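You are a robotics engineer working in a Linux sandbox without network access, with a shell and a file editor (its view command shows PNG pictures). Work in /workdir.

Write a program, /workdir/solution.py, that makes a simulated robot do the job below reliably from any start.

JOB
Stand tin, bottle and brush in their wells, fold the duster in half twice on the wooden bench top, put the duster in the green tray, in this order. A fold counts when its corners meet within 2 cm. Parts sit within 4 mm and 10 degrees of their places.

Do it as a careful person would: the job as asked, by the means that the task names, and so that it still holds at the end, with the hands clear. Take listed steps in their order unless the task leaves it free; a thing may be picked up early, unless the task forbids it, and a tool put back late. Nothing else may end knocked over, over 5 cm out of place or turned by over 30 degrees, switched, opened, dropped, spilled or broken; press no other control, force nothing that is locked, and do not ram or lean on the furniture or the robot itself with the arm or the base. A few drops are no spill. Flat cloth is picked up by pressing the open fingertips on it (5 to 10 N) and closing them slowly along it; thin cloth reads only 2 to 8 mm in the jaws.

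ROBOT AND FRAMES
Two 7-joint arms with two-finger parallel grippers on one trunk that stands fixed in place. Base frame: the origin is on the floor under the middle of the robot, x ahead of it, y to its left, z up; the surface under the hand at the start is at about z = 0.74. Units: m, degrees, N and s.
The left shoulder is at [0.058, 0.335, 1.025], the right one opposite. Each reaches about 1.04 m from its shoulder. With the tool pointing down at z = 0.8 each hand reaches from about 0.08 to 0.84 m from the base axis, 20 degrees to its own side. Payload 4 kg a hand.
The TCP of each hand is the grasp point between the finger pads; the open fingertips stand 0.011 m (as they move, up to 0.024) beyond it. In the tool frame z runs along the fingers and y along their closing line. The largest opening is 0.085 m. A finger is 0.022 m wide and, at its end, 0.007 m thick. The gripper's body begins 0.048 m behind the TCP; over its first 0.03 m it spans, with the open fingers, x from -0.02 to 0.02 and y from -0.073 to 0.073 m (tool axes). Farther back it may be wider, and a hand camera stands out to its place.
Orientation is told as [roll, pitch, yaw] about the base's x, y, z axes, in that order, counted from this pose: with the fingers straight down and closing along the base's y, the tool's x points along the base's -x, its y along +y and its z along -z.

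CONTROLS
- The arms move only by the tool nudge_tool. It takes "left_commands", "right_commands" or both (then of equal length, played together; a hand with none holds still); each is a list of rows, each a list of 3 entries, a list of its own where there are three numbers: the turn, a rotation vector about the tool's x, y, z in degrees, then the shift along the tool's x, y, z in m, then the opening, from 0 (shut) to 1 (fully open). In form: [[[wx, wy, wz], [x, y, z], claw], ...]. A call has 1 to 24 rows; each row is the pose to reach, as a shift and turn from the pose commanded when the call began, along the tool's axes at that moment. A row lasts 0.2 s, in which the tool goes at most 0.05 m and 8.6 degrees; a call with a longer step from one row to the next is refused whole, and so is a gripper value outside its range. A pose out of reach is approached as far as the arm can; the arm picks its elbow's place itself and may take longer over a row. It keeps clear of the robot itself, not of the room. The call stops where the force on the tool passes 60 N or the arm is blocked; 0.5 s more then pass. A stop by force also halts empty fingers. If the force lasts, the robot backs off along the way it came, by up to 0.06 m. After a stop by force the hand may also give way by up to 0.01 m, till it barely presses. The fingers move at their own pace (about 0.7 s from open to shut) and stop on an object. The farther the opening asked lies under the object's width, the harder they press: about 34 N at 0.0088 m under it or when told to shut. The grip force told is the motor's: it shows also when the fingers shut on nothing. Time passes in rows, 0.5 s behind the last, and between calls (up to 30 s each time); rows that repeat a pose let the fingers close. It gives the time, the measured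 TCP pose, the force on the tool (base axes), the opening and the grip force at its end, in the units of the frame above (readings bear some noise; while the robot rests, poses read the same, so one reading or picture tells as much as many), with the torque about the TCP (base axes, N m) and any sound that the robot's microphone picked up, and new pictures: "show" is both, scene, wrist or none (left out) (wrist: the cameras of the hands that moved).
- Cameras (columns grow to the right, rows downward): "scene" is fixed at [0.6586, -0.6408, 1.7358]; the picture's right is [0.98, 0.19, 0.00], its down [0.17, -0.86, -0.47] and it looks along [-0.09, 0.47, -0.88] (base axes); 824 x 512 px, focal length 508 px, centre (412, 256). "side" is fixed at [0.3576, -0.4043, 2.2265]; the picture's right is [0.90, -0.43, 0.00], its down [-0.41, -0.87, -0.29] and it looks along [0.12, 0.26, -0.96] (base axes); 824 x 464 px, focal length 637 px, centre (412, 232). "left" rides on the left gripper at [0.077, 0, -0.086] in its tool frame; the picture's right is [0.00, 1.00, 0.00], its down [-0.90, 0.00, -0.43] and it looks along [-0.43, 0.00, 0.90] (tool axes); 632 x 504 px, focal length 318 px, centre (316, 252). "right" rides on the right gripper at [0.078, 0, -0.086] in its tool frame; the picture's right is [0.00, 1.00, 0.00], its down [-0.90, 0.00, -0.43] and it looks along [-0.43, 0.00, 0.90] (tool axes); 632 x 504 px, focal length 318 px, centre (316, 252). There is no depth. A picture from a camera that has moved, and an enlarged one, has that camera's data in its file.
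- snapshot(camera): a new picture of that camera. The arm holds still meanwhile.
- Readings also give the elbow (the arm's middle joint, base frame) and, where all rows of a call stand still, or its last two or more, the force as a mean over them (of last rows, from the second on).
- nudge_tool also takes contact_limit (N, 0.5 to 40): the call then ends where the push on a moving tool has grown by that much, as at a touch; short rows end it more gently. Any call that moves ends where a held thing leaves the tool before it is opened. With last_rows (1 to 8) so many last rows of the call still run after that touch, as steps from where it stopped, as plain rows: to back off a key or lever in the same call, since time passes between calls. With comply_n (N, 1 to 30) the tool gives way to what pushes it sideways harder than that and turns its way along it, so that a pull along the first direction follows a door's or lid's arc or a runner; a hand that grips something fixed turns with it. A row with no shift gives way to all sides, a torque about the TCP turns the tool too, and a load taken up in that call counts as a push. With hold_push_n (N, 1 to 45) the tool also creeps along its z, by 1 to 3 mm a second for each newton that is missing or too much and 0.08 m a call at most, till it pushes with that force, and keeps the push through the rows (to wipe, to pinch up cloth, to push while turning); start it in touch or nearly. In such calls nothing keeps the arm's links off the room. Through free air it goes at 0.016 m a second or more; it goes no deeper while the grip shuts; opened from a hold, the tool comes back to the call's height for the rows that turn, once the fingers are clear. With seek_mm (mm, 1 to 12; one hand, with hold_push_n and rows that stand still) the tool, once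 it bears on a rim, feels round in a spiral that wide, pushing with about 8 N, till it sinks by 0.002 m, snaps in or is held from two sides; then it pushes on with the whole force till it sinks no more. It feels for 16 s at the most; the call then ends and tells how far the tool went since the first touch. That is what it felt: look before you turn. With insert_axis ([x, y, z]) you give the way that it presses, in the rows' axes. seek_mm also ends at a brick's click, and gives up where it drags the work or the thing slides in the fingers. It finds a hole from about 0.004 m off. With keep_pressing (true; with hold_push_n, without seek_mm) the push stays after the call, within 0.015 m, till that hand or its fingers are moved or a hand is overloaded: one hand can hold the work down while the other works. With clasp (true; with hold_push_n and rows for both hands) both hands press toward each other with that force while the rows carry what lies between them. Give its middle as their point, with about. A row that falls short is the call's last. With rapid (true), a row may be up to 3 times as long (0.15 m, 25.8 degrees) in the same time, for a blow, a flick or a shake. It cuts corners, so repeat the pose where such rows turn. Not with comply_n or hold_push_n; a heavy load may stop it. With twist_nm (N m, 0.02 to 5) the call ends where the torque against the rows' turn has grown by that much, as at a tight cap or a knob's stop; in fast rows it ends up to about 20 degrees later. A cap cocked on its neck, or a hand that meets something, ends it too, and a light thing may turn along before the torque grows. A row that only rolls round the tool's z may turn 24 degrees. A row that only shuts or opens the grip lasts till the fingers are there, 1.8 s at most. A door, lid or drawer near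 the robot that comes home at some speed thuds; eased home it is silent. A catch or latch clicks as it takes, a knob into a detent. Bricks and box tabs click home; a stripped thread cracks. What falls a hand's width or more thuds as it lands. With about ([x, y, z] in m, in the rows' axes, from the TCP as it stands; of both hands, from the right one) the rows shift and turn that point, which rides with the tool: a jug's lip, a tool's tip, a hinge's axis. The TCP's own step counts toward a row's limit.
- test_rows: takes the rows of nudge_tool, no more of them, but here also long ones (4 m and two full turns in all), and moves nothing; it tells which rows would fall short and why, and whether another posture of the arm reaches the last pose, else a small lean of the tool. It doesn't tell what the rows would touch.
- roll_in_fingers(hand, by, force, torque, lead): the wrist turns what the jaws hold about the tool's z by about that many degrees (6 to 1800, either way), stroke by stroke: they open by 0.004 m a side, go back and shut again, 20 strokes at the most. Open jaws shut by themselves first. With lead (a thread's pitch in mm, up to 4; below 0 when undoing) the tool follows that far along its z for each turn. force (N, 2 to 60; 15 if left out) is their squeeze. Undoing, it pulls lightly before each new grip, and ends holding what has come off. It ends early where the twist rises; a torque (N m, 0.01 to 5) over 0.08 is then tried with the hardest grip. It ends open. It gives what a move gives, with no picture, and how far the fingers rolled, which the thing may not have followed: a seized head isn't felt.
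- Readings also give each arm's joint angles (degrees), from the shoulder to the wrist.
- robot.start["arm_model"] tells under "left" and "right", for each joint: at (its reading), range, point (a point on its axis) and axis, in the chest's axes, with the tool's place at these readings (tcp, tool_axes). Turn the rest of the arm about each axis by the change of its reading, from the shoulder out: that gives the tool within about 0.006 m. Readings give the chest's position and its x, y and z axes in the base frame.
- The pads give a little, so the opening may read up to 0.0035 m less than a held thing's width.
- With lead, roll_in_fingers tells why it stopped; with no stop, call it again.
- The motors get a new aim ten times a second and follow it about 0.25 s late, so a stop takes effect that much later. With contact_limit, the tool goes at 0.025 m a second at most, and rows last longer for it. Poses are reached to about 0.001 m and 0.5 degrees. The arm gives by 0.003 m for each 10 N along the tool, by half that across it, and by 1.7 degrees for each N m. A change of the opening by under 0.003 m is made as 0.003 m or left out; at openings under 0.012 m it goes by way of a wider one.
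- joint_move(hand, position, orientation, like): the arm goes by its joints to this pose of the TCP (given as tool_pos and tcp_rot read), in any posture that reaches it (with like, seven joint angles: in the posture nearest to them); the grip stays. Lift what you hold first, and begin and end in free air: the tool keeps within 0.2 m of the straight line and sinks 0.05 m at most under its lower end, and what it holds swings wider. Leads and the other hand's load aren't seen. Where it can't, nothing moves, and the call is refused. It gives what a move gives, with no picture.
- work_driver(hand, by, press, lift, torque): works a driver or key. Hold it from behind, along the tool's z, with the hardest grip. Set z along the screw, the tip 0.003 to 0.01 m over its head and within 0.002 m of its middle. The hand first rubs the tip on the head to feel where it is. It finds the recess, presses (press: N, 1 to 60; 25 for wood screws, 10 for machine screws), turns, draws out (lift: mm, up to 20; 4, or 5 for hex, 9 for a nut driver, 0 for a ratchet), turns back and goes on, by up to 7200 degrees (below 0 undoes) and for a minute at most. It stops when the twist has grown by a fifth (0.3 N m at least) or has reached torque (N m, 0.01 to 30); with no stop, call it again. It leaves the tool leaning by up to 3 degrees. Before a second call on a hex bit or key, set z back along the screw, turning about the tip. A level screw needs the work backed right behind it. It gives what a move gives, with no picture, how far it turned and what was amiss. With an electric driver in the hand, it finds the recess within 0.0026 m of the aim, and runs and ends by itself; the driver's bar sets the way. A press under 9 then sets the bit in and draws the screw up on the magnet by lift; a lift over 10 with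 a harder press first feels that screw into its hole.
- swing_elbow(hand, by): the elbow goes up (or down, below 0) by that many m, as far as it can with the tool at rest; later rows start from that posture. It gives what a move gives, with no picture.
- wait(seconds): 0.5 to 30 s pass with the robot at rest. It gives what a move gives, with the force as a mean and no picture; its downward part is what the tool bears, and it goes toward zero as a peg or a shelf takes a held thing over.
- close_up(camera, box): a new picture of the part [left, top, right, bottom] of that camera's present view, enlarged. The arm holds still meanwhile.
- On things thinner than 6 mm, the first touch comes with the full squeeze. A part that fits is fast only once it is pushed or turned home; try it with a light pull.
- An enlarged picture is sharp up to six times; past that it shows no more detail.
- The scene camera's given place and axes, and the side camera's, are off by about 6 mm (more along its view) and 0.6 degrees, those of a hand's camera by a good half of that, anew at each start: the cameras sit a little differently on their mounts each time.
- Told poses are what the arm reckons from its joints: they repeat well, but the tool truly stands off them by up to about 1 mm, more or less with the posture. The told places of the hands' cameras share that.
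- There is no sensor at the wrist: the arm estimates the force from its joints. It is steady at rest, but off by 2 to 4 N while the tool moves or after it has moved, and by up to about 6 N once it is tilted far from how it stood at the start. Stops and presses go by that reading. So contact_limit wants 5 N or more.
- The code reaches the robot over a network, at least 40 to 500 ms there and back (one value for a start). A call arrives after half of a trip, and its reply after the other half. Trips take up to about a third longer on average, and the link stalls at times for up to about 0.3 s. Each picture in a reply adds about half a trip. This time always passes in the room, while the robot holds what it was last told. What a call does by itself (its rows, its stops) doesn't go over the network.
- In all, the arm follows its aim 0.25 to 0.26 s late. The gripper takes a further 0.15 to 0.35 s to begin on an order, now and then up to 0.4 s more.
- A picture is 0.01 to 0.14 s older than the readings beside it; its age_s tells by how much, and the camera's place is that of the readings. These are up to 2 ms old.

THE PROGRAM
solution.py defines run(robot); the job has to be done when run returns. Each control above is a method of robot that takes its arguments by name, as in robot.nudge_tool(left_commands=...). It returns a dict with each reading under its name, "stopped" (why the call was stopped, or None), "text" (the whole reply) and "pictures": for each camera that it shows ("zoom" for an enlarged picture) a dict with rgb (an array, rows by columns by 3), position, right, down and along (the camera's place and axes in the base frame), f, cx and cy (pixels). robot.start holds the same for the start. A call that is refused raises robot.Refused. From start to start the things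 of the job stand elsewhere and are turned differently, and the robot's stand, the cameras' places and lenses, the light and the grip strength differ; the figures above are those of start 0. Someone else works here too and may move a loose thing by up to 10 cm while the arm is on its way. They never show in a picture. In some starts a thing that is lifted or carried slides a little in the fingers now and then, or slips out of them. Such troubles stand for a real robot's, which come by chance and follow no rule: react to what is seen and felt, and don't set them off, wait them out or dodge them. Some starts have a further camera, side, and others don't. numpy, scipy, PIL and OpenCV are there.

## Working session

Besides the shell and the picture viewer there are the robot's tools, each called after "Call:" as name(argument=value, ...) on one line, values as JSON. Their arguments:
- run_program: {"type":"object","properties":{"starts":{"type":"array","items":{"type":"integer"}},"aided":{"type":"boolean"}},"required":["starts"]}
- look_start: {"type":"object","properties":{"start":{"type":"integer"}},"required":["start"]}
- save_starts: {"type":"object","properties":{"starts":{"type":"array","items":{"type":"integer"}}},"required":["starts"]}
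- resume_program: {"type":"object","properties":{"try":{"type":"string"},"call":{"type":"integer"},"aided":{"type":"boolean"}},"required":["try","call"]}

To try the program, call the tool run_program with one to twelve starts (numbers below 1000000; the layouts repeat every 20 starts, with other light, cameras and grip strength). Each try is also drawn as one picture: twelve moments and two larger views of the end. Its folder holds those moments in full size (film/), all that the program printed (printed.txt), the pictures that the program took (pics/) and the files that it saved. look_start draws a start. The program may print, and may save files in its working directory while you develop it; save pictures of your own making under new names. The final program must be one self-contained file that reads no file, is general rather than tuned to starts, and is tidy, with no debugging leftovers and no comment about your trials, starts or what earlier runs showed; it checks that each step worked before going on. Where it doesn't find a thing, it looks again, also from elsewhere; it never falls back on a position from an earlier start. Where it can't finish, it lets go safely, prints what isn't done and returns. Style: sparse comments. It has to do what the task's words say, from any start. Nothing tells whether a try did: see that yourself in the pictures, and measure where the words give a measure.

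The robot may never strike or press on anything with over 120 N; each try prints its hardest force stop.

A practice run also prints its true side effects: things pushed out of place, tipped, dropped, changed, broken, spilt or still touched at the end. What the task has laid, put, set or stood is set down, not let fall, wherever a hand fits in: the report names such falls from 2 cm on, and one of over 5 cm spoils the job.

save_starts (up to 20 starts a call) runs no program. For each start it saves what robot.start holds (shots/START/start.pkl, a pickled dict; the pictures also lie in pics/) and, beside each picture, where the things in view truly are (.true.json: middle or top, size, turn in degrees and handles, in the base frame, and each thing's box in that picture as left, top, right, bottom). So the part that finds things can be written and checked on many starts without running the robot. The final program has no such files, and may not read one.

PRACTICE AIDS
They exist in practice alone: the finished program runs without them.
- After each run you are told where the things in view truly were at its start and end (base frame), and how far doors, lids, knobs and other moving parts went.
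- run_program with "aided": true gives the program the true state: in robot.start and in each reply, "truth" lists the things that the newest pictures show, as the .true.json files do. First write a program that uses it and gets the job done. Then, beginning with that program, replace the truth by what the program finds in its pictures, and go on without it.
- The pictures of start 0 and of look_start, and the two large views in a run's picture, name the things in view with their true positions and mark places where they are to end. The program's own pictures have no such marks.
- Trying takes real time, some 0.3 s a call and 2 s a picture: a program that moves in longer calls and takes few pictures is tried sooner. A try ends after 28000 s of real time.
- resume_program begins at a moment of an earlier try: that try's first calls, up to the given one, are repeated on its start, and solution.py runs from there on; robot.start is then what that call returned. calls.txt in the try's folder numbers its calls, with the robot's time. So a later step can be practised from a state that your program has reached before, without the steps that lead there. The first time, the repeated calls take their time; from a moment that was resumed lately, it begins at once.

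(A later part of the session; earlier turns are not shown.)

Call:
run_program(starts=[655,658,651,657,653,652,654,656,659,640,641,642], aided=false)

```text
start 655: the program ran to its end; ended at 259 s after 135 calls; force stops 0; side effects: none; picture: runs/074_start655/film.png
truly, at the start (base frame, m): green tray middle [0.416, -0.207, 0.752], turned 16.0 degrees; polish tin middle [0.652, 0.248, 0.758], turned -96.0 degrees; oil bottle middle [0.379, 0.351, 0.789], turned 154.0 degrees; track brush middle [0.467, 0.287, 0.783], turned -165.0 degrees; duster middle [0.416, 0.105, 0.742], its own corners [[0.233, 0.234, 0.741], [0.285, -0.075, 0.741], [0.599, -0.02, 0.742], [0.545, 0.273, 0.741]], 98% lying open; wooden bench top top [0.462, 0.025, 0.74], turned 90.0 degrees; green tray top [0.377, -0.218, 0.744], turned 16.0 degrees; guide block middle [0.515, 0.505, 0.751], turned -90.0 degrees; guide block middle [0.445, 0.505, 0.751], turned -90.0 degrees; sash stile middle [0.515, 0.58, 0.8], turned -180.0 degrees; sash roller middle [0.42, 0.59, 0.758], turned -90.0 degrees; sash stile middle [0.515, 0.665, 0.8], turned -180.0 degrees; sash roller middle [0.42, 0.675, 0.758], turned -90.0 degrees
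truly, at the end (base frame, m): green tray middle [0.415, -0.208, 0.752], turned 16.0 degrees; polish tin middle [0.529, -0.239, 0.762], turned -119.0 degrees; oil bottle middle [0.51, -0.169, 0.793], turned 159.0 degrees; track brush middle [0.493, -0.113, 0.787], turned -135.0 degrees; duster middle [0.375, -0.215, 0.748], its own corners [[0.278, -0.166, 0.75], [0.282, -0.167, 0.745], [0.282, -0.161, 0.746], [0.286, -0.16, 0.749]], 27% lying open; wooden bench top top [0.462, 0.025, 0.74], turned 90.0 degrees; green tray top [0.376, -0.219, 0.744], turned 16.0 degrees; sash roller middle [0.42, 0.59, 0.758], turned -90.0 degrees; sash stile middle [0.515, 0.58, 0.8], turned -180.0 degrees; guide block middle [0.445, 0.505, 0.751], turned -90.0 degrees; dust seal middle [0.34, 0.675, 0.752], turned -90.0 degrees; sash roller middle [0.42, 0.675, 0.758], turned -90.0 degrees; sash stile middle [0.515, 0.665, 0.8], turned -180.0 degrees; guide block middle [0.515, 0.505, 0.751], turned -90.0 degrees; roller rail middle [0.305, 0.875, 0.762], turned -90.0 degrees; roller carton middle [0.325, -0.46, 0.75], turned 0.0 degrees
truly, parts that move: brown card box right front ear turns from 90 (shut) to 0 (open) degrees: -0 at the start, -0 to -0 on the way, -0 at the end; brown card box inner wall turns from 90 (shut) to 0 (open) degrees: -0 at the start, -0 to -0 on the way, -0 at the end; brown card box front wall turns from 90 (shut) to 0 (open) degrees: -0 at the start, -0 to -0 on the way, -0 at the end; brown card box right side turns from 90 (shut) to 0 (open) degrees: 0 at the start, 0 to 0 on the way, 0 at the end; brown card box left side turns from 90 (shut) to 0 (open) degrees: 0 at the start, 0 to 0 on the way, 0 at the end; brown card box right back ear turns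 from 90 (shut) to 0 (open) degrees: 0 at the start, 0 to 0 on the way, 0 at the end

start 658: the program ran to its end; ended at 323 s after 159 calls; force stops 0; side effects: none; picture: runs/074_start658/film.png
truly, at the start (base frame, m): green tray middle [0.589, -0.331, 0.752], turned 150.0 degrees; polish tin middle [0.755, 0.189, 0.758], turned -116.0 degrees; oil bottle middle [0.536, 0.246, 0.789], turned -117.0 degrees; track brush middle [0.731, 0.028, 0.783], turned -98.0 degrees; duster middle [0.54, 0.01, 0.742], its own corners [[0.365, 0.149, 0.741], [0.398, -0.161, 0.741], [0.715, -0.126, 0.742], [0.679, 0.17, 0.741]], 98% lying open; wooden bench top top [0.562, -0.075, 0.74], turned 90.0 degrees; green tray top [0.624, -0.351, 0.744], turned 150.0 degrees; guide block middle [0.545, 0.405, 0.751], turned -90.0 degrees; guide block middle [0.615, 0.405, 0.751], turned -90.0 degrees; sash stile middle [0.615, 0.48, 0.8], turned -180.0 degrees; roller carton middle [0.425, -0.56, 0.75], turned 0.0 degrees; sash roller middle [0.52, 0.49, 0.758], turned -90.0 degrees; rivet carton middle [0.56, -0.56, 0.748], turned 0.0 degrees
truly, at the end (base frame, m): green tray middle [0.581, -0.33, 0.752], turned 149.0 degrees; polish tin middle [0.525, -0.224, 0.762], turned -82.0 degrees; oil bottle middle [0.488, -0.286, 0.793], turned -105.0 degrees; track brush middle [0.456, -0.337, 0.787], turned -60.0 degrees; duster middle [0.613, -0.344, 0.747], its own corners [[0.579, -0.242, 0.75], [0.582, -0.243, 0.745], [0.586, -0.24, 0.746], [0.589, -0.242, 0.749]], 27% lying open; wooden bench top top [0.562, -0.075, 0.74], turned 90.0 degrees; green tray top [0.615, -0.35, 0.744], turned 149.0 degrees; dust seal middle [0.44, 0.575, 0.752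], turned -90.0 degrees; sash roller middle [0.52, 0.575, 0.758], turned -90.0 degrees; sash roller middle [0.52, 0.49, 0.758], turned -90.0 degrees; sash stile middle [0.615, 0.565, 0.8], turned -180.0 degrees; sash stile middle [0.615, 0.48, 0.8], turned -180.0 degrees; guide block middle [0.545, 0.405, 0.751], turned -90.0 degrees; rivet carton middle [0.56, -0.56, 0.748], turned 0.0 degrees; guide block middle [0.615, 0.405, 0.751], turned -90.0 degrees; roller carton middle [0.425, -0.56, 0.75], turned 0.0 degrees
truly, parts that move: brown card box inner wall turns from 90 (shut) to 0 (open) degrees: -0 at the start, -0 to -0 on the way, -0 at the end; brown card box wall top turns from 90 (shut) to 0 (open) degrees: -0 at the start, -0 to -0 on the way, -0 at the end; brown card box right front ear turns from 90 (shut) to 0 (open) degrees: -0 at the start, -0 to -0 on the way, -0 at the end; brown card box front wall turns from 90 (shut) to 0 (open) degrees: -0 at the start, -0 to -0 on the way, -0 at the end; brown card box right side turns from 90 (shut) to 0 (open) degrees: 0 at the start, 0 to 0 on the way, 0 at the end; brown card box left front ear turns from 90 (shut) to 0 (open) degrees: -0 at the start, -0 to -0 on the way, -0 at the end

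start 651: the program ran to its end; ended at 324 s after 176 calls; force stops 0; side effects: none; picture: runs/074_start651/film.png
truly, at the start (base frame, m): green tray middle [0.592, -0.261, 0.752], turned -25.0 degrees; polish tin middle [0.736, 0.301, 0.758], turned -75.0 degrees; oil bottle middle [0.498, 0.342, 0.789], turned 33.0 degrees; track brush middle [0.659, 0.369, 0.783], turned -75.0 degrees; duster middle [0.54, 0.11, 0.742], its own corners [[0.365, 0.249, 0.741], [0.398, -0.061, 0.741], [0.715, -0.026, 0.742], [0.68, 0.269, 0.741]], 98% lying open; wooden bench top top [0.561, 0.025, 0.74], turned 90.0 degrees; green tray top [0.556, -0.244, 0.744], turned -25.0 degrees; rivet carton middle [0.56, -0.46, 0.748], turned 0.0 degrees; roller carton middle [0.425, -0.46, 0.75], turned 0.0 degrees; guide block middle [0.545, 0.505, 0.751], turned -90.0 degrees; guide block middle [0.615, 0.505, 0.751], turned -90.0 degrees; sash stile middle [0.615, 0.58, 0.8], turned -180.0 degrees; sash roller middle [0.52, 0.59, 0.758], turned -90.0 degrees
truly, at the end (base frame, m): green tray middle [0.589, -0.257, 0.752], turned -26.0 degrees; polish tin middle [0.653, -0.358, 0.762], turned -91.0 degrees; oil bottle middle [0.685, -0.293, 0.793], turned 26.0 degrees; track brush middle [0.712, -0.24, 0.787], turned 170.0 degrees; duster middle [0.551, -0.234, 0.747], its own corners [[0.517, -0.131, 0.75], [0.518, -0.136, 0.745], [0.523, -0.13, 0.746], [0.524, -0.131, 0.749]], 27% lying open; wooden bench top top [0.561, 0.025, 0.74], turned 90.0 degrees; green tray top [0.553, -0.24, 0.744], turned -26.0 degrees; dust seal middle [0.44, 0.675, 0.752], turned -90.0 degrees; sash roller middle [0.52, 0.59, 0.758], turned -90.0 degrees; guide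 block middle [0.545, 0.505, 0.751], turned -90.0 degrees; sash roller middle [0.52, 0.675, 0.758], turned -90.0 degrees; sash stile middle [0.615, 0.58, 0.8], turned -180.0 degrees; sash stile middle [0.615, 0.665, 0.8], turned -180.0 degrees; guide block middle [0.615, 0.505, 0.751], turned -90.0 degrees; roller rail middle [0.405, 0.875, 0.762], turned -90.0 degrees; rivet carton middle [0.56, -0.46, 0.748], turned 0.0 degrees
truly, parts that move: brown card box inner wall turns from 90 (shut) to 0 (open) degrees: -0 at the start, -0 to -0 on the way, -0 at the end; brown card box left front ear turns from 90 (shut) to 0 (open) degrees: -0 at the start, -0 to -0 on the way, -0 at the end; brown card box wall top turns from 90 (shut) to 0 (open) degrees: -0 at the start, -0 to -0 on the way, -0 at the end; brown card box front wall turns from 90 (shut) to 0 (open) degrees: -0 at the start, -0 to -0 on the way, -0 at the end; brown card box right front ear turns from 90 (shut) to 0 (open) degrees: -0 at the start, -0 to -0 on the way, -0 at the end; brown card box right side turns from 90 (shut) to 0 (open) degrees: 0 at the start, 0 to 0 on the way, 0 at the end

start 657: the program ran to its end; ended at 268 s after 141 calls; force stops 0; side effects: none; picture: runs/074_start657/film.png
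truly, at the start (base frame, m): green tray middle [0.533, -0.279, 0.752], turned -21.0 degrees; polish tin middle [0.543, 0.279, 0.758], turned 126.0 degrees; oil bottle middle [0.742, 0.243, 0.789], turned -64.0 degrees; track brush middle [0.638, 0.269, 0.783], turned 138.0 degrees; duster middle [0.54, 0.06, 0.742], its own corners [[0.365, 0.199, 0.741], [0.398, -0.111, 0.741], [0.715, -0.076, 0.742], [0.679, 0.22, 0.741]], 98% lying open; wooden bench top top [0.562, -0.025, 0.74], turned 90.0 degrees; green tray top [0.496, -0.264, 0.744], turned -21.0 degrees; guide block middle [0.545, 0.455, 0.751], turned -90.0 degrees; guide block middle [0.615, 0.455, 0.751], turned -90.0 degrees; sash stile middle [0.615, 0.53, 0.8], turned -180.0 degrees; sash roller middle [0.52, 0.54, 0.758], turned -90.0 degrees; sash stile middle [0.615, 0.615, 0.8], turned -180.0 degrees; sash roller middle [0.52, 0.625, 0.758], turned -90.0 degrees; dust seal middle [0.44, 0.625, 0.752], turned -90.0 degrees
truly, at the end (base frame, m): green tray middle [0.534, -0.278, 0.752], turned -21.0 degrees; polish tin middle [0.607, -0.372, 0.762], turned 131.0 degrees; oil bottle middle [0.632, -0.305, 0.793], turned -61.0 degrees; track brush middle [0.654, -0.249, 0.787], turned 20.0 degrees; duster middle [0.497, -0.257, 0.748], its own corners [[0.45, -0.159, 0.75], [0.453, -0.162, 0.745], [0.453, -0.159, 0.747], [0.458, -0.161, 0.749]], 27% lying open; wooden bench top top [0.562, -0.025, 0.74], turned 90.0 degrees; green tray top [0.496, -0.264, 0.744], turned -21.0 degrees; dust seal middle [0.44, 0.625, 0.752], turned -90.0 degrees; sash roller middle [0.52, 0.54, 0.758], turned -90.0 degrees; sash roller middle [0.52, 0.625, 0.758], turned -90.0 degrees; guide block middle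 [0.545, 0.455, 0.751], turned -90.0 degrees; sash stile middle [0.615, 0.53, 0.8], turned -180.0 degrees; sash stile middle [0.615, 0.615, 0.8], turned -180.0 degrees; roller rail middle [0.405, 0.825, 0.762], turned -90.0 degrees; guide block middle [0.615, 0.455, 0.751], turned -90.0 degrees; roller carton middle [0.425, -0.51, 0.75], turned 0.0 degrees
truly, parts that move: brown card box inner wall turns from 90 (shut) to 0 (open) degrees: -0 at the start, -0 to -0 on the way, -0 at the end; brown card box wall top turns from 90 (shut) to 0 (open) degrees: -0 at the start, -0 to -0 on the way, -0 at the end; brown card box left front ear turns from 90 (shut) to 0 (open) degrees: -0 at the start, -0 to -0 on the way, -0 at the end; brown card box front wall turns from 90 (shut) to 0 (open) degrees: -0 at the start, -0 to -0 on the way, -0 at the end; brown card box right front ear turns from 90 (shut) to 0 (open) degrees: -0 at the start, -0 to -0 on the way, -0 at the end; brown card box right side turns from 90 (shut) to 0 (open) degrees: 0 at the start, 0 to 0 on the way, 0 at the end

start 653: the program ran to its end; ended at 246 s after 153 calls; force stops 0; side effects: none; picture: runs/074_start653/film.png
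truly, at the start (base frame, m): green tray middle [0.567, -0.299, 0.752], turned 78.0 degrees; polish tin middle [0.674, 0.293, 0.758], turned 12.0 degrees; oil bottle middle [0.547, 0.247, 0.79], turned -115.0 degrees; track brush middle [0.611, 0.325, 0.783], turned -131.0 degrees; duster middle [0.528, 0.087, 0.742], its own corners [[0.355, 0.224, 0.741], [0.388, -0.082, 0.741], [0.701, -0.049, 0.742], [0.669, 0.243, 0.741]], 96% lying open; wooden bench top top [0.562, -0.025, 0.74], turned 90.0 degrees; green tray top [0.559, -0.338, 0.744], turned 78.0 degrees; guide block middle [0.545, 0.455, 0.751], turned -90.0 degrees; guide block middle [0.615, 0.455, 0.751], turned -90.0 degrees; rivet carton middle [0.56, -0.51, 0.748], turned 0.0 degrees; roller carton middle [0.425, -0.51, 0.75], turned 0.0 degrees; sash stile middle [0.615, 0.53, 0.8], turned -180.0 degrees; sash roller middle [0.52, 0.54, 0.758], turned -90.0 degrees
truly, at the end (base frame, m): green tray middle [0.568, -0.299, 0.752], turned 78.0 degrees; polish tin middle [0.649, -0.211, 0.762], turned -94.0 degrees; oil bottle middle [0.58, -0.198, 0.793], turned -127.0 degrees; track brush middle [0.52, -0.185, 0.787], turned -129.0 degrees; duster middle [0.571, -0.346, 0.748], its own corners [[0.481, -0.406, 0.75], [0.488, -0.408, 0.745], [0.485, -0.406, 0.746], [0.481, -0.4, 0.748]], 26% lying open; wooden bench top top [0.562, -0.025, 0.74], turned 90.0 degrees; green tray top [0.56, -0.339, 0.744], turned 78.0 degrees; sash roller middle [0.52, 0.54, 0.758], turned -90.0 degrees; sash roller middle [0.52, 0.625, 0.758], turned -90.0 degrees; guide block middle [0.545, 0.455, 0.751], turned -90.0 degrees; sash stile middle [0.615, 0.53, 0.8], turned -180.0 degrees; sash stile middle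 [0.615, 0.615, 0.8], turned -180.0 degrees; roller rail middle [0.405, 0.825, 0.762], turned -90.0 degrees; rivet carton middle [0.56, -0.51, 0.748], turned 0.0 degrees; guide block middle [0.615, 0.455, 0.751], turned -90.0 degrees; roller carton middle [0.425, -0.51, 0.75], turned 0.0 degrees
truly, parts that move: brown card box right front ear turns from 90 (shut) to 0 (open) degrees: -0 at the start, -0 to -0 on the way, -0 at the end; brown card box inner wall turns from 90 (shut) to 0 (open) degrees: -0 at the start, -0 to -0 on the way, -0 at the end; brown card box wall top turns from 90 (shut) to 0 (open) degrees: -0 at the start, -0 to -0 on the way, -0 at the end; brown card box front wall turns from 90 (shut) to 0 (open) degrees: -0 at the start, -0 to -0 on the way, -0 at the end; brown card box right side turns from 90 (shut) to 0 (open) degrees: 0 at the start, 0 to 0 on the way, 0 at the end; brown card box left front ear turns from 90 (shut) to 0 (open) degrees: -0 at the start, -0 to -0 on the way, -0 at the end

start 652: the program ran to its end; ended at 260 s after 152 calls; force stops 0; side effects: none; picture: runs/074_start652/film.png
truly, at the start (base frame, m): green tray middle [0.578, -0.259, 0.752], turned -11.0 degrees; polish tin middle [0.668, 0.288, 0.758], turned -98.0 degrees; oil bottle middle [0.441, 0.335, 0.789], turned 40.0 degrees; track brush middle [0.632, 0.363, 0.783], turned 88.0 degrees; duster middle [0.549, 0.067, 0.742], its own corners [[0.375, 0.207, 0.741], [0.407, -0.104, 0.741], [0.724, -0.07, 0.742], [0.689, 0.227, 0.741]], 98% lying open; wooden bench top top [0.562, -0.025, 0.74], turned 90.0 degrees; green tray top [0.539, -0.251, 0.744], turned -11.0 degrees; guide block middle [0.545, 0.455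, 0.751], turned -90.0 degrees; guide block middle [0.615, 0.455, 0.751], turned -90.0 degrees; sash stile middle [0.615, 0.53, 0.8], turned -180.0 degrees; sash roller middle [0.52, 0.54, 0.758], turned -90.0 degrees
truly, at the end (base frame, m): green tray middle [0.577, -0.26, 0.752], turned -10.0 degrees; polish tin middle [0.667, -0.34, 0.762], turned -94.0 degrees; oil bottle middle [0.68, -0.269, 0.793], turned 44.0 degrees; track brush middle [0.69, -0.21, 0.787], turned -23.0 degrees; duster middle [0.535, -0.248, 0.747], its own corners [[0.468, -0.163, 0.75], [0.471, -0.165, 0.745], [0.472, -0.161, 0.747], [0.477, -0.161, 0.749]], 27% lying open; wooden bench top top [0.562, -0.025, 0.74], turned 90.0 degrees; green tray top [0.538, -0.253, 0.744], turned -10.0 degrees; dust seal middle [0.44, 0.625, 0.752], turned -90.0 degrees; sash roller middle [0.52, 0.54, 0.758], turned -90.0 degrees; sash roller middle [0.52, 0.625, 0.758], turned -90.0 degrees; guide block middle [0.545, 0.455, 0.751], turned -90.0 degrees; sash stile middle [0.615, 0.53, 0.8], turned -180.0 degrees; sash stile middle [0.615, 0.615, 0.8], turned -180.0 degrees; roller rail middle [0.405, 0.825, 0.762], turned -90.0 degrees; guide block middle [0.615, 0.455, 0.751], turned -90.0 degrees; roller carton middle [0.425, -0.51, 0.75], turned 0.0 degrees
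truly, parts that move: brown card box inner wall turns from 90 (shut) to 0 (open) degrees: -0 at the start, -0 to -0 on the way, -0 at the end

start 654: the program ran to its end; ended at 307 s after 148 calls; force stops 0; side effects: none; picture: runs/074_start654/film.png
truly, at the start (base frame, m): green tray middle [0.497, -0.319, 0.752], turned 3.0 degrees; polish tin middle [0.57, 0.221, 0.758], turned 159.0 degrees; oil bottle middle [0.461, 0.241, 0.789], turned 170.0 degrees; track brush middle [0.637, 0.117, 0.783], turned 143.0 degrees; duster middle [0.42, 0.019, 0.742], its own corners [[0.246, 0.16, 0.741], [0.278, -0.152, 0.741], [0.594, -0.118, 0.742], [0.56, 0.178, 0.741]], 98% lying open; wooden bench top top [0.462, -0.075, 0.74], turned 90.0 degrees; green tray top [0.457, -0.321, 0.744], turned 3.0 degrees; guide block middle [0.515, 0.405, 0.751], turned -90.0 degrees; guide block middle [0.445, 0.405, 0.751], turned -90.0 degrees; sash stile middle [0.515, 0.48, 0.8], turned -180.0 degrees; rivet carton middle [0.46, -0.56, 0.748], turned 0.0 degrees; sash roller middle [0.42, 0.49, 0.758], turned -90.0 degrees; sash stile middle [0.515, 0.565, 0.8], turned -180.0 degrees; roller carton middle [0.325, -0.56, 0.75], turned 0.0 degrees
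truly, at the end (base frame, m): green tray middle [0.498, -0.318, 0.752], turned 3.0 degrees; polish tin middle [0.603, -0.374, 0.762], turned 177.0 degrees; oil bottle middle [0.6, -0.302, 0.793], turned 168.0 degrees; track brush middle [0.596, -0.243, 0.787], turned 50.0 degrees; duster middle [0.451, 0.028, 0.744], its own corners [[0.362, 0.098, 0.741], [0.401, 0.116, 0.741], [0.402, 0.124, 0.743], [0.37, 0.099, 0.741]], 29% lying open; wooden bench top top [0.462, -0.075, 0.74], turned 90.0 degrees; green tray top [0.458, -0.321, 0.744], turned 3.0 degrees; sash roller middle [0.42, 0.49, 0.758], turned -90.0 degrees; sash stile middle [0.515, 0.48, 0.8], turned -180.0 degrees; guide block middle [0.445, 0.405, 0.751], turned -90.0 degrees; guide block middle [0.515, 0.405, 0.751], turned -90.0 degrees
truly, parts that move: brown card box inner wall turns from 90 (shut) to 0 (open) degrees: -0 at the start, -0 to -0 on the way, -0 at the end; brown card box wall top turns from 90 (shut) to 0 (open) degrees: -0 at the start, -0 to -0 on the way, -0 at the end; brown card box right front ear turns from 90 (shut) to 0 (open) degrees: -0 at the start, -0 to -0 on the way, -0 at the end; brown card box front wall turns from 90 (shut) to 0 (open) degrees: -0 at the start, -0 to -0 on the way, -0 at the end; brown card box left front ear turns from 90 (shut) to 0 (open) degrees: -0 at the start, -0 to -0 on the way, -0 at the end; brown card box right side turns from 90 (shut) to 0 (open) degrees: 0 at the start, 0 to 0 on the way, 0 at the end
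Stopped: the duster does not lie neatly. Not done: fold the duster twice, put the duster in the tray

start 656: the program ran to its end; ended at 224 s after 136 calls; force stops 0; side effects: none; picture: runs/074_start656/film.png
truly, at the start (base frame, m): green tray middle [0.56, -0.395, 0.752], turned -7.0 degrees; polish tin middle [0.482, 0.17, 0.758], turned 33.0 degrees; oil bottle middle [0.736, -0.04, 0.789], turned -109.0 degrees; track brush middle [0.69, 0.156, 0.783], turned -106.0 degrees; duster middle [0.515, -0.06, 0.742], its own corners [[0.331, 0.067, 0.741], [0.386, -0.241, 0.741], [0.699, -0.183, 0.742], [0.643, 0.11, 0.741]], 98% lying open; wooden bench top top [0.562, -0.125, 0.74], turned 90.0 degrees; green tray top [0.521, -0.39, 0.744], turned -7.0 degrees; guide block middle [0.545, 0.355, 0.751], turned -90.0 degrees; guide block middle [0.615, 0.355, 0.751], turned -90.0 degrees; sash stile middle [0.615, 0.43, 0.8], turned -180.0 degrees; sash roller middle [0.52, 0.44, 0.758], turned -90.0 degrees; roller carton middle [0.425, -0.61, 0.75], turned 0.0 degrees
truly, at the end (base frame, m): green tray middle [0.559, -0.395, 0.752], turned -6.0 degrees; polish tin middle [0.653, -0.468, 0.762], turned 31.0 degrees; oil bottle middle [0.661, -0.396, 0.793], turned -108.0 degrees; track brush middle [0.668, -0.338, 0.787], turned 166.0 degrees; duster middle [0.514, -0.391, 0.747], its own corners [[0.446, -0.307, 0.75], [0.448, -0.309, 0.745], [0.449, -0.306, 0.746], [0.452, -0.307, 0.749]], 26% lying open; wooden bench top top [0.562, -0.125, 0.74], turned 90.0 degrees; green tray top [0.519, -0.391, 0.744], turned -6.0 degrees; dust seal middle [0.44, 0.525, 0.752], turned -90.0 degrees; roller rail middle [0.405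, 0.725, 0.762], turned -90.0 degrees; sash roller middle [0.52, 0.525, 0.758], turned -90.0 degrees; sash roller middle [0.52, 0.44, 0.758], turned -90.0 degrees; sash stile middle [0.615, 0.515, 0.8], turned -180.0 degrees; sash stile middle [0.615, 0.43, 0.8], turned -180.0 degrees; guide block middle [0.545, 0.355, 0.751], turned -90.0 degrees; roller carton middle [0.425, -0.61, 0.75], turned 0.0 degrees; rivet carton middle [0.56, -0.61, 0.748], turned 0.0 degrees
truly, parts that move: brown card box inner wall turns from 90 (shut) to 0 (open) degrees: -0 at the start, -0 to -0 on the way, -0 at the end; brown card box left front ear turns from 90 (shut) to 0 (open) degrees: -0 at the start, -0 to -0 on the way, -0 at the end; brown card box front wall turns from 90 (shut) to 0 (open) degrees: -0 at the start, -0 to -0 on the way, -0 at the end; brown card box wall top turns from 90 (shut) to 0 (open) degrees: -0 at the start, -0 to -0 on the way, -0 at the end

start 659: the program ran to its end; ended at 232 s after 143 calls; force stops 0; side effects: none; picture: runs/074_start659/film.png
truly, at the start (base frame, m): green tray middle [0.517, -0.289, 0.752], turned 8.0 degrees; polish tin middle [0.737, 0.274, 0.758], turned -163.0 degrees; oil bottle middle [0.587, 0.302, 0.789], turned 70.0 degrees; track brush middle [0.746, 0.182, 0.783], turned 177.0 degrees; duster middle [0.524, 0.049, 0.742], its own corners [[0.355, 0.195, 0.741], [0.376, -0.117, 0.741], [0.694, -0.093, 0.742], [0.669, 0.204, 0.741]], 98% lying open; wooden bench top top [0.562, -0.025, 0.74], turned 90.0 degrees; green tray top [0.478, -0.295, 0.744], turned 8.0 degrees; guide block middle [0.545, 0.455, 0.751], turned -90.0 degrees
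truly, at the end (base frame, m): green tray middle [0.518, -0.289, 0.752], turned 8.0 degrees; polish tin middle [0.627, -0.337, 0.762], turned 162.0 degrees; oil bottle middle [0.617, -0.264, 0.793], turned 69.0 degrees; track brush middle [0.609, -0.205, 0.787], turned 113.0 degrees; duster middle [0.475, -0.291, 0.748], its own corners [[0.385, -0.229, 0.75], [0.39, -0.229, 0.745], [0.392, -0.224, 0.746], [0.394, -0.224, 0.749]], 27% lying open; wooden bench top top [0.562, -0.025, 0.74], turned 90.0 degrees; green tray top [0.478, -0.295, 0.744], turned 8.0 degrees; dust seal middle [0.44, 0.625, 0.752], turned -90.0 degrees; sash roller middle [0.52, 0.54, 0.758], turned -90.0 degrees; sash roller middle [0.52, 0.625, 0.758], turned -90.0 degrees; guide block middle [0.545, 0.455, 0.751], turned -90.0 degrees; sash stile middle [0.615, 0.53, 0.8], turned -180.0 degrees; sash stile middle [0.615, 0.615, 0.8], turned -180.0 degrees; roller rail middle [0.405, 0.825, 0.762], turned -90.0 degrees; guide block middle [0.615, 0.455, 0.751], turned -90.0 degrees; roller carton middle [0.425, -0.51, 0.75], turned 0.0 degrees
truly, parts that move: brown card box right front ear turns from 90 (shut) to 0 (open) degrees: -0 at the start, -0 to -0 on the way, -0 at the end; brown card box inner wall turns from 90 (shut) to 0 (open) degrees: -0 at the start, -0 to -0 on the way, -0 at the end; brown card box wall top turns from 90 (shut) to 0 (open) degrees: -0 at the start, -0 to -0 on the way, -0 at the end; brown card box front wall turns from 90 (shut) to 0 (open) degrees: -0 at the start, -0 to -0 on the way, -0 at the end; brown card box right side turns from 90 (shut) to 0 (open) degrees: 0 at the start, 0 to 0 on the way, 0 at the end; brown card box left front ear turns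 from 90 (shut) to 0 (open) degrees: -0 at the start, -0 to -0 on the way, -0 at the end

start 640: the program ran to its end; ended at 249 s after 136 calls; force stops 0; side effects: none; picture: runs/074_start640/film.png
truly, at the start (base frame, m): green tray middle [0.648, -0.282, 0.752], turned 2.0 degrees; polish tin middle [0.59, 0.267, 0.758], turned 67.0 degrees; oil bottle middle [0.762, 0.12, 0.789], turned -82.0 degrees; track brush middle [0.734, 0.186, 0.783], turned 8.0 degrees; duster middle [0.59, 0.01, 0.742], its own corners [[0.415, 0.149, 0.741], [0.448, -0.161, 0.741], [0.765, -0.126, 0.742], [0.73, 0.169, 0.741]], 98% lying open; wooden bench top top [0.611, -0.075, 0.74], turned 90.0 degrees; green tray top [0.608, -0.284, 0.744], turned 2.0 degrees; guide block middle [0.595, 0.405, 0.751], turned -90.0 degrees; roller carton middle [0.475, -0.56, 0.75], turned 0.0 degrees; rivet carton middle [0.61, -0.56, 0.748], turned 0.0 degrees
truly, at the end (base frame, m): green tray middle [0.65, -0.282, 0.752], turned 2.0 degrees; polish tin middle [0.754, -0.341, 0.762], turned 68.0 degrees; oil bottle middle [0.752, -0.269, 0.793], turned -80.0 degrees; track brush middle [0.749, -0.209, 0.787], turned -79.0 degrees; duster middle [0.606, -0.281, 0.747], its own corners [[0.528, -0.207, 0.75], [0.531, -0.21, 0.745], [0.532, -0.204, 0.746], [0.533, -0.205, 0.749]], 25% lying open; wooden bench top top [0.611, -0.075, 0.74], turned 90.0 degrees; green tray top [0.61, -0.284, 0.744], turned 2.0 degrees; dust seal middle [0.49, 0.575, 0.752], turned -90.0 degrees; sash roller middle [0.57, 0.575, 0.758], turned -90.0 degrees; sash roller middle [0.57, 0.49, 0.758], turned -90.0 degrees; roller rail middle [0.455, 0.775, 0.762], turned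 -90.0 degrees; guide block middle [0.595, 0.405, 0.751], turned -90.0 degrees; sash stile middle [0.665, 0.565, 0.8], turned -180.0 degrees; sash stile middle [0.665, 0.48, 0.8], turned -180.0 degrees; rivet carton middle [0.61, -0.56, 0.748], turned 0.0 degrees; guide block middle [0.665, 0.405, 0.751], turned -90.0 degrees
truly, parts that move: brown card box inner wall turns from 90 (shut) to 0 (open) degrees: -0 at the start, -0 to -0 on the way, -0 at the end; brown card box left front ear turns from 90 (shut) to 0 (open) degrees: -0 at the start, -0 to -0 on the way, -0 at the end; brown card box wall top turns from 90 (shut) to 0 (open) degrees: -0 at the start, -0 to -0 on the way, -0 at the end; brown card box right front ear turns from 90 (shut) to 0 (open) degrees: -0 at the start, -0 to -0 on the way, -0 at the end; brown card box front wall turns from 90 (shut) to 0 (open) degrees: -0 at the start, -0 to -0 on the way, -0 at the end; brown card box right side turns from 90 (shut) to 0 (open) degrees: 0 at the start, 0 to 0 on the way, 0 at the end

start 641: the program ran to its end; ended at 266 s after 142 calls; force stops 0; side effects: none; picture: runs/074_start641/film.png
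truly, at the start (base frame, m): green tray middle [0.468, -0.291, 0.752], turned -12.0 degrees; polish tin middle [0.59, 0.321, 0.758], turned 74.0 degrees; oil bottle middle [0.46, 0.262, 0.789], turned 43.0 degrees; track brush middle [0.657, 0.092, 0.783], turned 143.0 degrees; duster middle [0.44, 0.06, 0.742], its own corners [[0.265, 0.199, 0.741], [0.298, -0.111, 0.741], [0.615, -0.076, 0.742], [0.579, 0.22, 0.741]], 98% lying open; wooden bench top top [0.462, -0.025, 0.74], turned 90.0 degrees; green tray top [0.429, -0.283, 0.744], turned -12.0 degrees; guide block middle [0.515, 0.455, 0.751], turned -90.0 degrees; guide block middle [0.445, 0.455, 0.751], turned -90.0 degrees; sash stile middle [0.515, 0.53, 0.8], turned -180.0 degrees; sash roller middle [0.42, 0.54, 0.758], turned -90.0 degrees; rivet carton middle [0.46, -0.51, 0.748], turned 0.0 degrees
truly, at the end (base frame, m): green tray middle [0.468, -0.291, 0.752], turned -12.0 degrees; polish tin middle [0.554, -0.372, 0.762], turned 79.0 degrees; oil bottle middle [0.569, -0.301, 0.793], turned 40.0 degrees; track brush middle [0.581, -0.243, 0.787], turned 68.0 degrees; duster middle [0.426, -0.277, 0.748], its own corners [[0.363, -0.189, 0.75], [0.368, -0.189, 0.745], [0.368, -0.186, 0.747], [0.373, -0.188, 0.749]], 26% lying open; wooden bench top top [0.462, -0.025, 0.74], turned 90.0 degrees; green tray top [0.428, -0.283, 0.744], turned -12.0 degrees; dust seal middle [0.34, 0.625, 0.752], turned -90.0 degrees; sash roller middle [0.42, 0.54, 0.758], turned -90.0 degrees; sash roller middle [0.42, 0.625, 0.758], turned -90.0 degrees; sash stile middle [0.515, 0.53, 0.8], turned -180.0 degrees; sash stile middle [0.515, 0.615, 0.8], turned -180.0 degrees; guide block middle [0.445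, 0.455, 0.751], turned -90.0 degrees; guide block middle [0.515, 0.455, 0.751], turned -90.0 degrees; roller rail middle [0.305, 0.825, 0.762], turned -90.0 degrees; roller carton middle [0.325, -0.51, 0.75], turned 0.0 degrees
truly, parts that move: brown card box inner wall turns from 90 (shut) to 0 (open) degrees: -0 at the start, -0 to -0 on the way, -0 at the end; brown card box wall top turns from 90 (shut) to 0 (open) degrees: -0 at the start, -0 to -0 on the way, -0 at the end; brown card box front wall turns from 90 (shut) to 0 (open) degrees: -0 at the start, -0 to -0 on the way, -0 at the end; brown card box left front ear turns from 90 (shut) to 0 (open) degrees: -0 at the start, -0 to -0 on the way, -0 at the end; brown card box right side turns from 90 (shut) to 0 (open) degrees: 0 at the start, 0 to 0 on the way, 0 at the end

start 642: the program ran to its end; ended at 237 s after 134 calls; force stops 0; side effects: none; picture: runs/074_start642/film.png
truly, at the start (base frame, m): green tray middle [0.455, -0.293, 0.752], turned 175.0 degrees; polish tin middle [0.625, 0.127, 0.758], turned 172.0 degrees; oil bottle middle [0.592, 0.285, 0.789], turned 160.0 degrees; track brush middle [0.447, 0.225, 0.783], turned -116.0 degrees; duster middle [0.44, 0.01, 0.742], its own corners [[0.265, 0.149, 0.741], [0.298, -0.161, 0.741], [0.615, -0.126, 0.742], [0.58, 0.169, 0.741]], 98% lying open; wooden bench top top [0.461, -0.075, 0.74], turned 90.0 degrees; green tray top [0.495, -0.297, 0.744], turned 175.0 degrees; guide block middle [0.515, 0.405, 0.751], turned -90.0 degrees; guide block middle [0.445, 0.405, 0.751], turned -90.0 degrees; sash stile middle [0.515, 0.48, 0.8], turned -180.0 degrees; sash roller middle [0.42, 0.49, 0.758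], turned -90.0 degrees; sash stile middle [0.515, 0.565, 0.8], turned -180.0 degrees
truly, at the end (base frame, m): green tray middle [0.456, -0.293, 0.752], turned 175.0 degrees; polish tin middle [0.36, -0.221, 0.762], turned -137.0 degrees; oil bottle middle [0.353, -0.294, 0.793], turned -173.0 degrees; track brush middle [0.347, -0.353, 0.787], turned -115.0 degrees; duster middle [0.488, -0.294, 0.748], its own corners [[0.412, -0.217, 0.75], [0.415, -0.218, 0.745], [0.417, -0.214, 0.746], [0.419, -0.214, 0.748]], 27% lying open; wooden bench top top [0.461, -0.075, 0.74], turned 90.0 degrees; green tray top [0.495, -0.297, 0.744], turned 175.0 degrees; sash roller middle [0.42, 0.49, 0.758], turned -90.0 degrees; sash stile middle [0.515, 0.565, 0.8], turned -180.0 degrees; sash stile middle [0.515, 0.48, 0.8], turned -180.0 degrees; guide block middle [0.445, 0.405, 0.751], turned -90.0 degrees; roller rail middle [0.305, 0.775, 0.762], turned -90.0 degrees; guide block middle [0.515, 0.405, 0.751], turned -90.0 degrees; rivet carton middle [0.46, -0.56, 0.748], turned 0.0 degrees; roller carton middle [0.325, -0.56, 0.75], turned 0.0 degrees
truly, parts that move: brown card box inner wall turns from 90 (shut) to 0 (open) degrees: -0 at the start, -0 to -0 on the way, -0 at the end; brown card box wall top turns from 90 (shut) to 0 (open) degrees: -0 at the start, -0 to -0 on the way, -0 at the end; brown card box front wall turns from 90 (shut) to 0 (open) degrees: -0 at the start, -0 to -0 on the way, -0 at the end; brown card box left front ear turns from 90 (shut) to 0 (open) degrees: -0 at the start, -0 to -0 on the way, -0 at the end; brown card box right side turns from 90 (shut) to 0 (open) degrees: 0 at the start, 0 to 0 on the way, 0 at the end;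 brown card box left side turns from 90 (shut) to 0 (open) degrees: 0 at the start, 0 to 0 on the way, 0 at the end
```

```bash
cd /workdir && cat runs/074_start654/printed.txt; ls runs/074_start654/pics | tail -30; tail -60 runs/074_start654/calls.txt | cut -c1-260
```

```text
Stopped: the duster does not lie neatly. Not done: fold the duster twice, put the duster in the tray
105_right.json
105_right.png
107_right.json
107_right.png
112_left.json
112_left.png
113_right.json
113_right.png
127_left.json
127_left.png
130_right.json
130_right.png
137_left.json
137_left.png
138_right.json
138_right.png
151_right.json
151_right.png
153_left.json
153_left.png
160_left.json
160_left.png
161_right.json
161_right.png
175_left.json
175_left.png
177_right.json
177_right.png
179_right.json
179_right.png
89 153.8 s nudge_tool
90 154.2 s snapshot
91 154.9 s snapshot
92 156.3 s nudge_tool
93 157.9 s nudge_tool
94 166.0 s nudge_tool
95 168.1 s nudge_tool
96 169.4 s nudge_tool
97 171.9 s nudge_tool
98 173.9 s nudge_tool
99 178.0 s nudge_tool
100 179.6 s nudge_tool
101 181.5 s nudge_tool
102 186.7 s nudge_tool
103 187.1 s snapshot
104 192.2 s nudge_tool
105 192.7 s snapshot
106 195.3 s nudge_tool
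107 198.4 s joint_move
108 200.1 s nudge_tool
109 204.2 s nudge_tool
110 206.3 s nudge_tool
111 206.8 s snapshot
112 207.5 s snapshot
113 209.1 s nudge_tool
114 211.4 s nudge_tool
115 219.6 s nudge_tool
116 221.1 s nudge_tool
117 222.9 s nudge_tool
118 224.8 s nudge_tool
119 226.3 s nudge_tool
120 229.1 s nudge_tool
121 230.2 s nudge_tool
122 235.9 s nudge_tool
123 236.4 s snapshot
124 241.8 s nudge_tool
125 242.2 s snapshot
126 247.7 s nudge_tool
127 253.9 s joint_move
128 256.2 s nudge_tool
129 260.3 s nudge_tool
130 261.8 s nudge_tool
131 262.2 s snapshot
132 263.0 s snapshot
133 264.4 s nudge_tool
134 266.5 s nudge_tool
135 275.9 s nudge_tool
136 277.4 s nudge_tool
137 279.2 s nudge_tool
138 281.6 s nudge_tool
139 283.9 s nudge_tool
140 288.3 s nudge_tool
141 289.9 s nudge_tool
142 292.2 s nudge_tool
143 296.8 s nudge_tool
144 297.3 s snapshot
145 302.3 s nudge_tool
146 302.8 s snapshot
147 305.6 s nudge_tool
148 306.1 s snapshot
```

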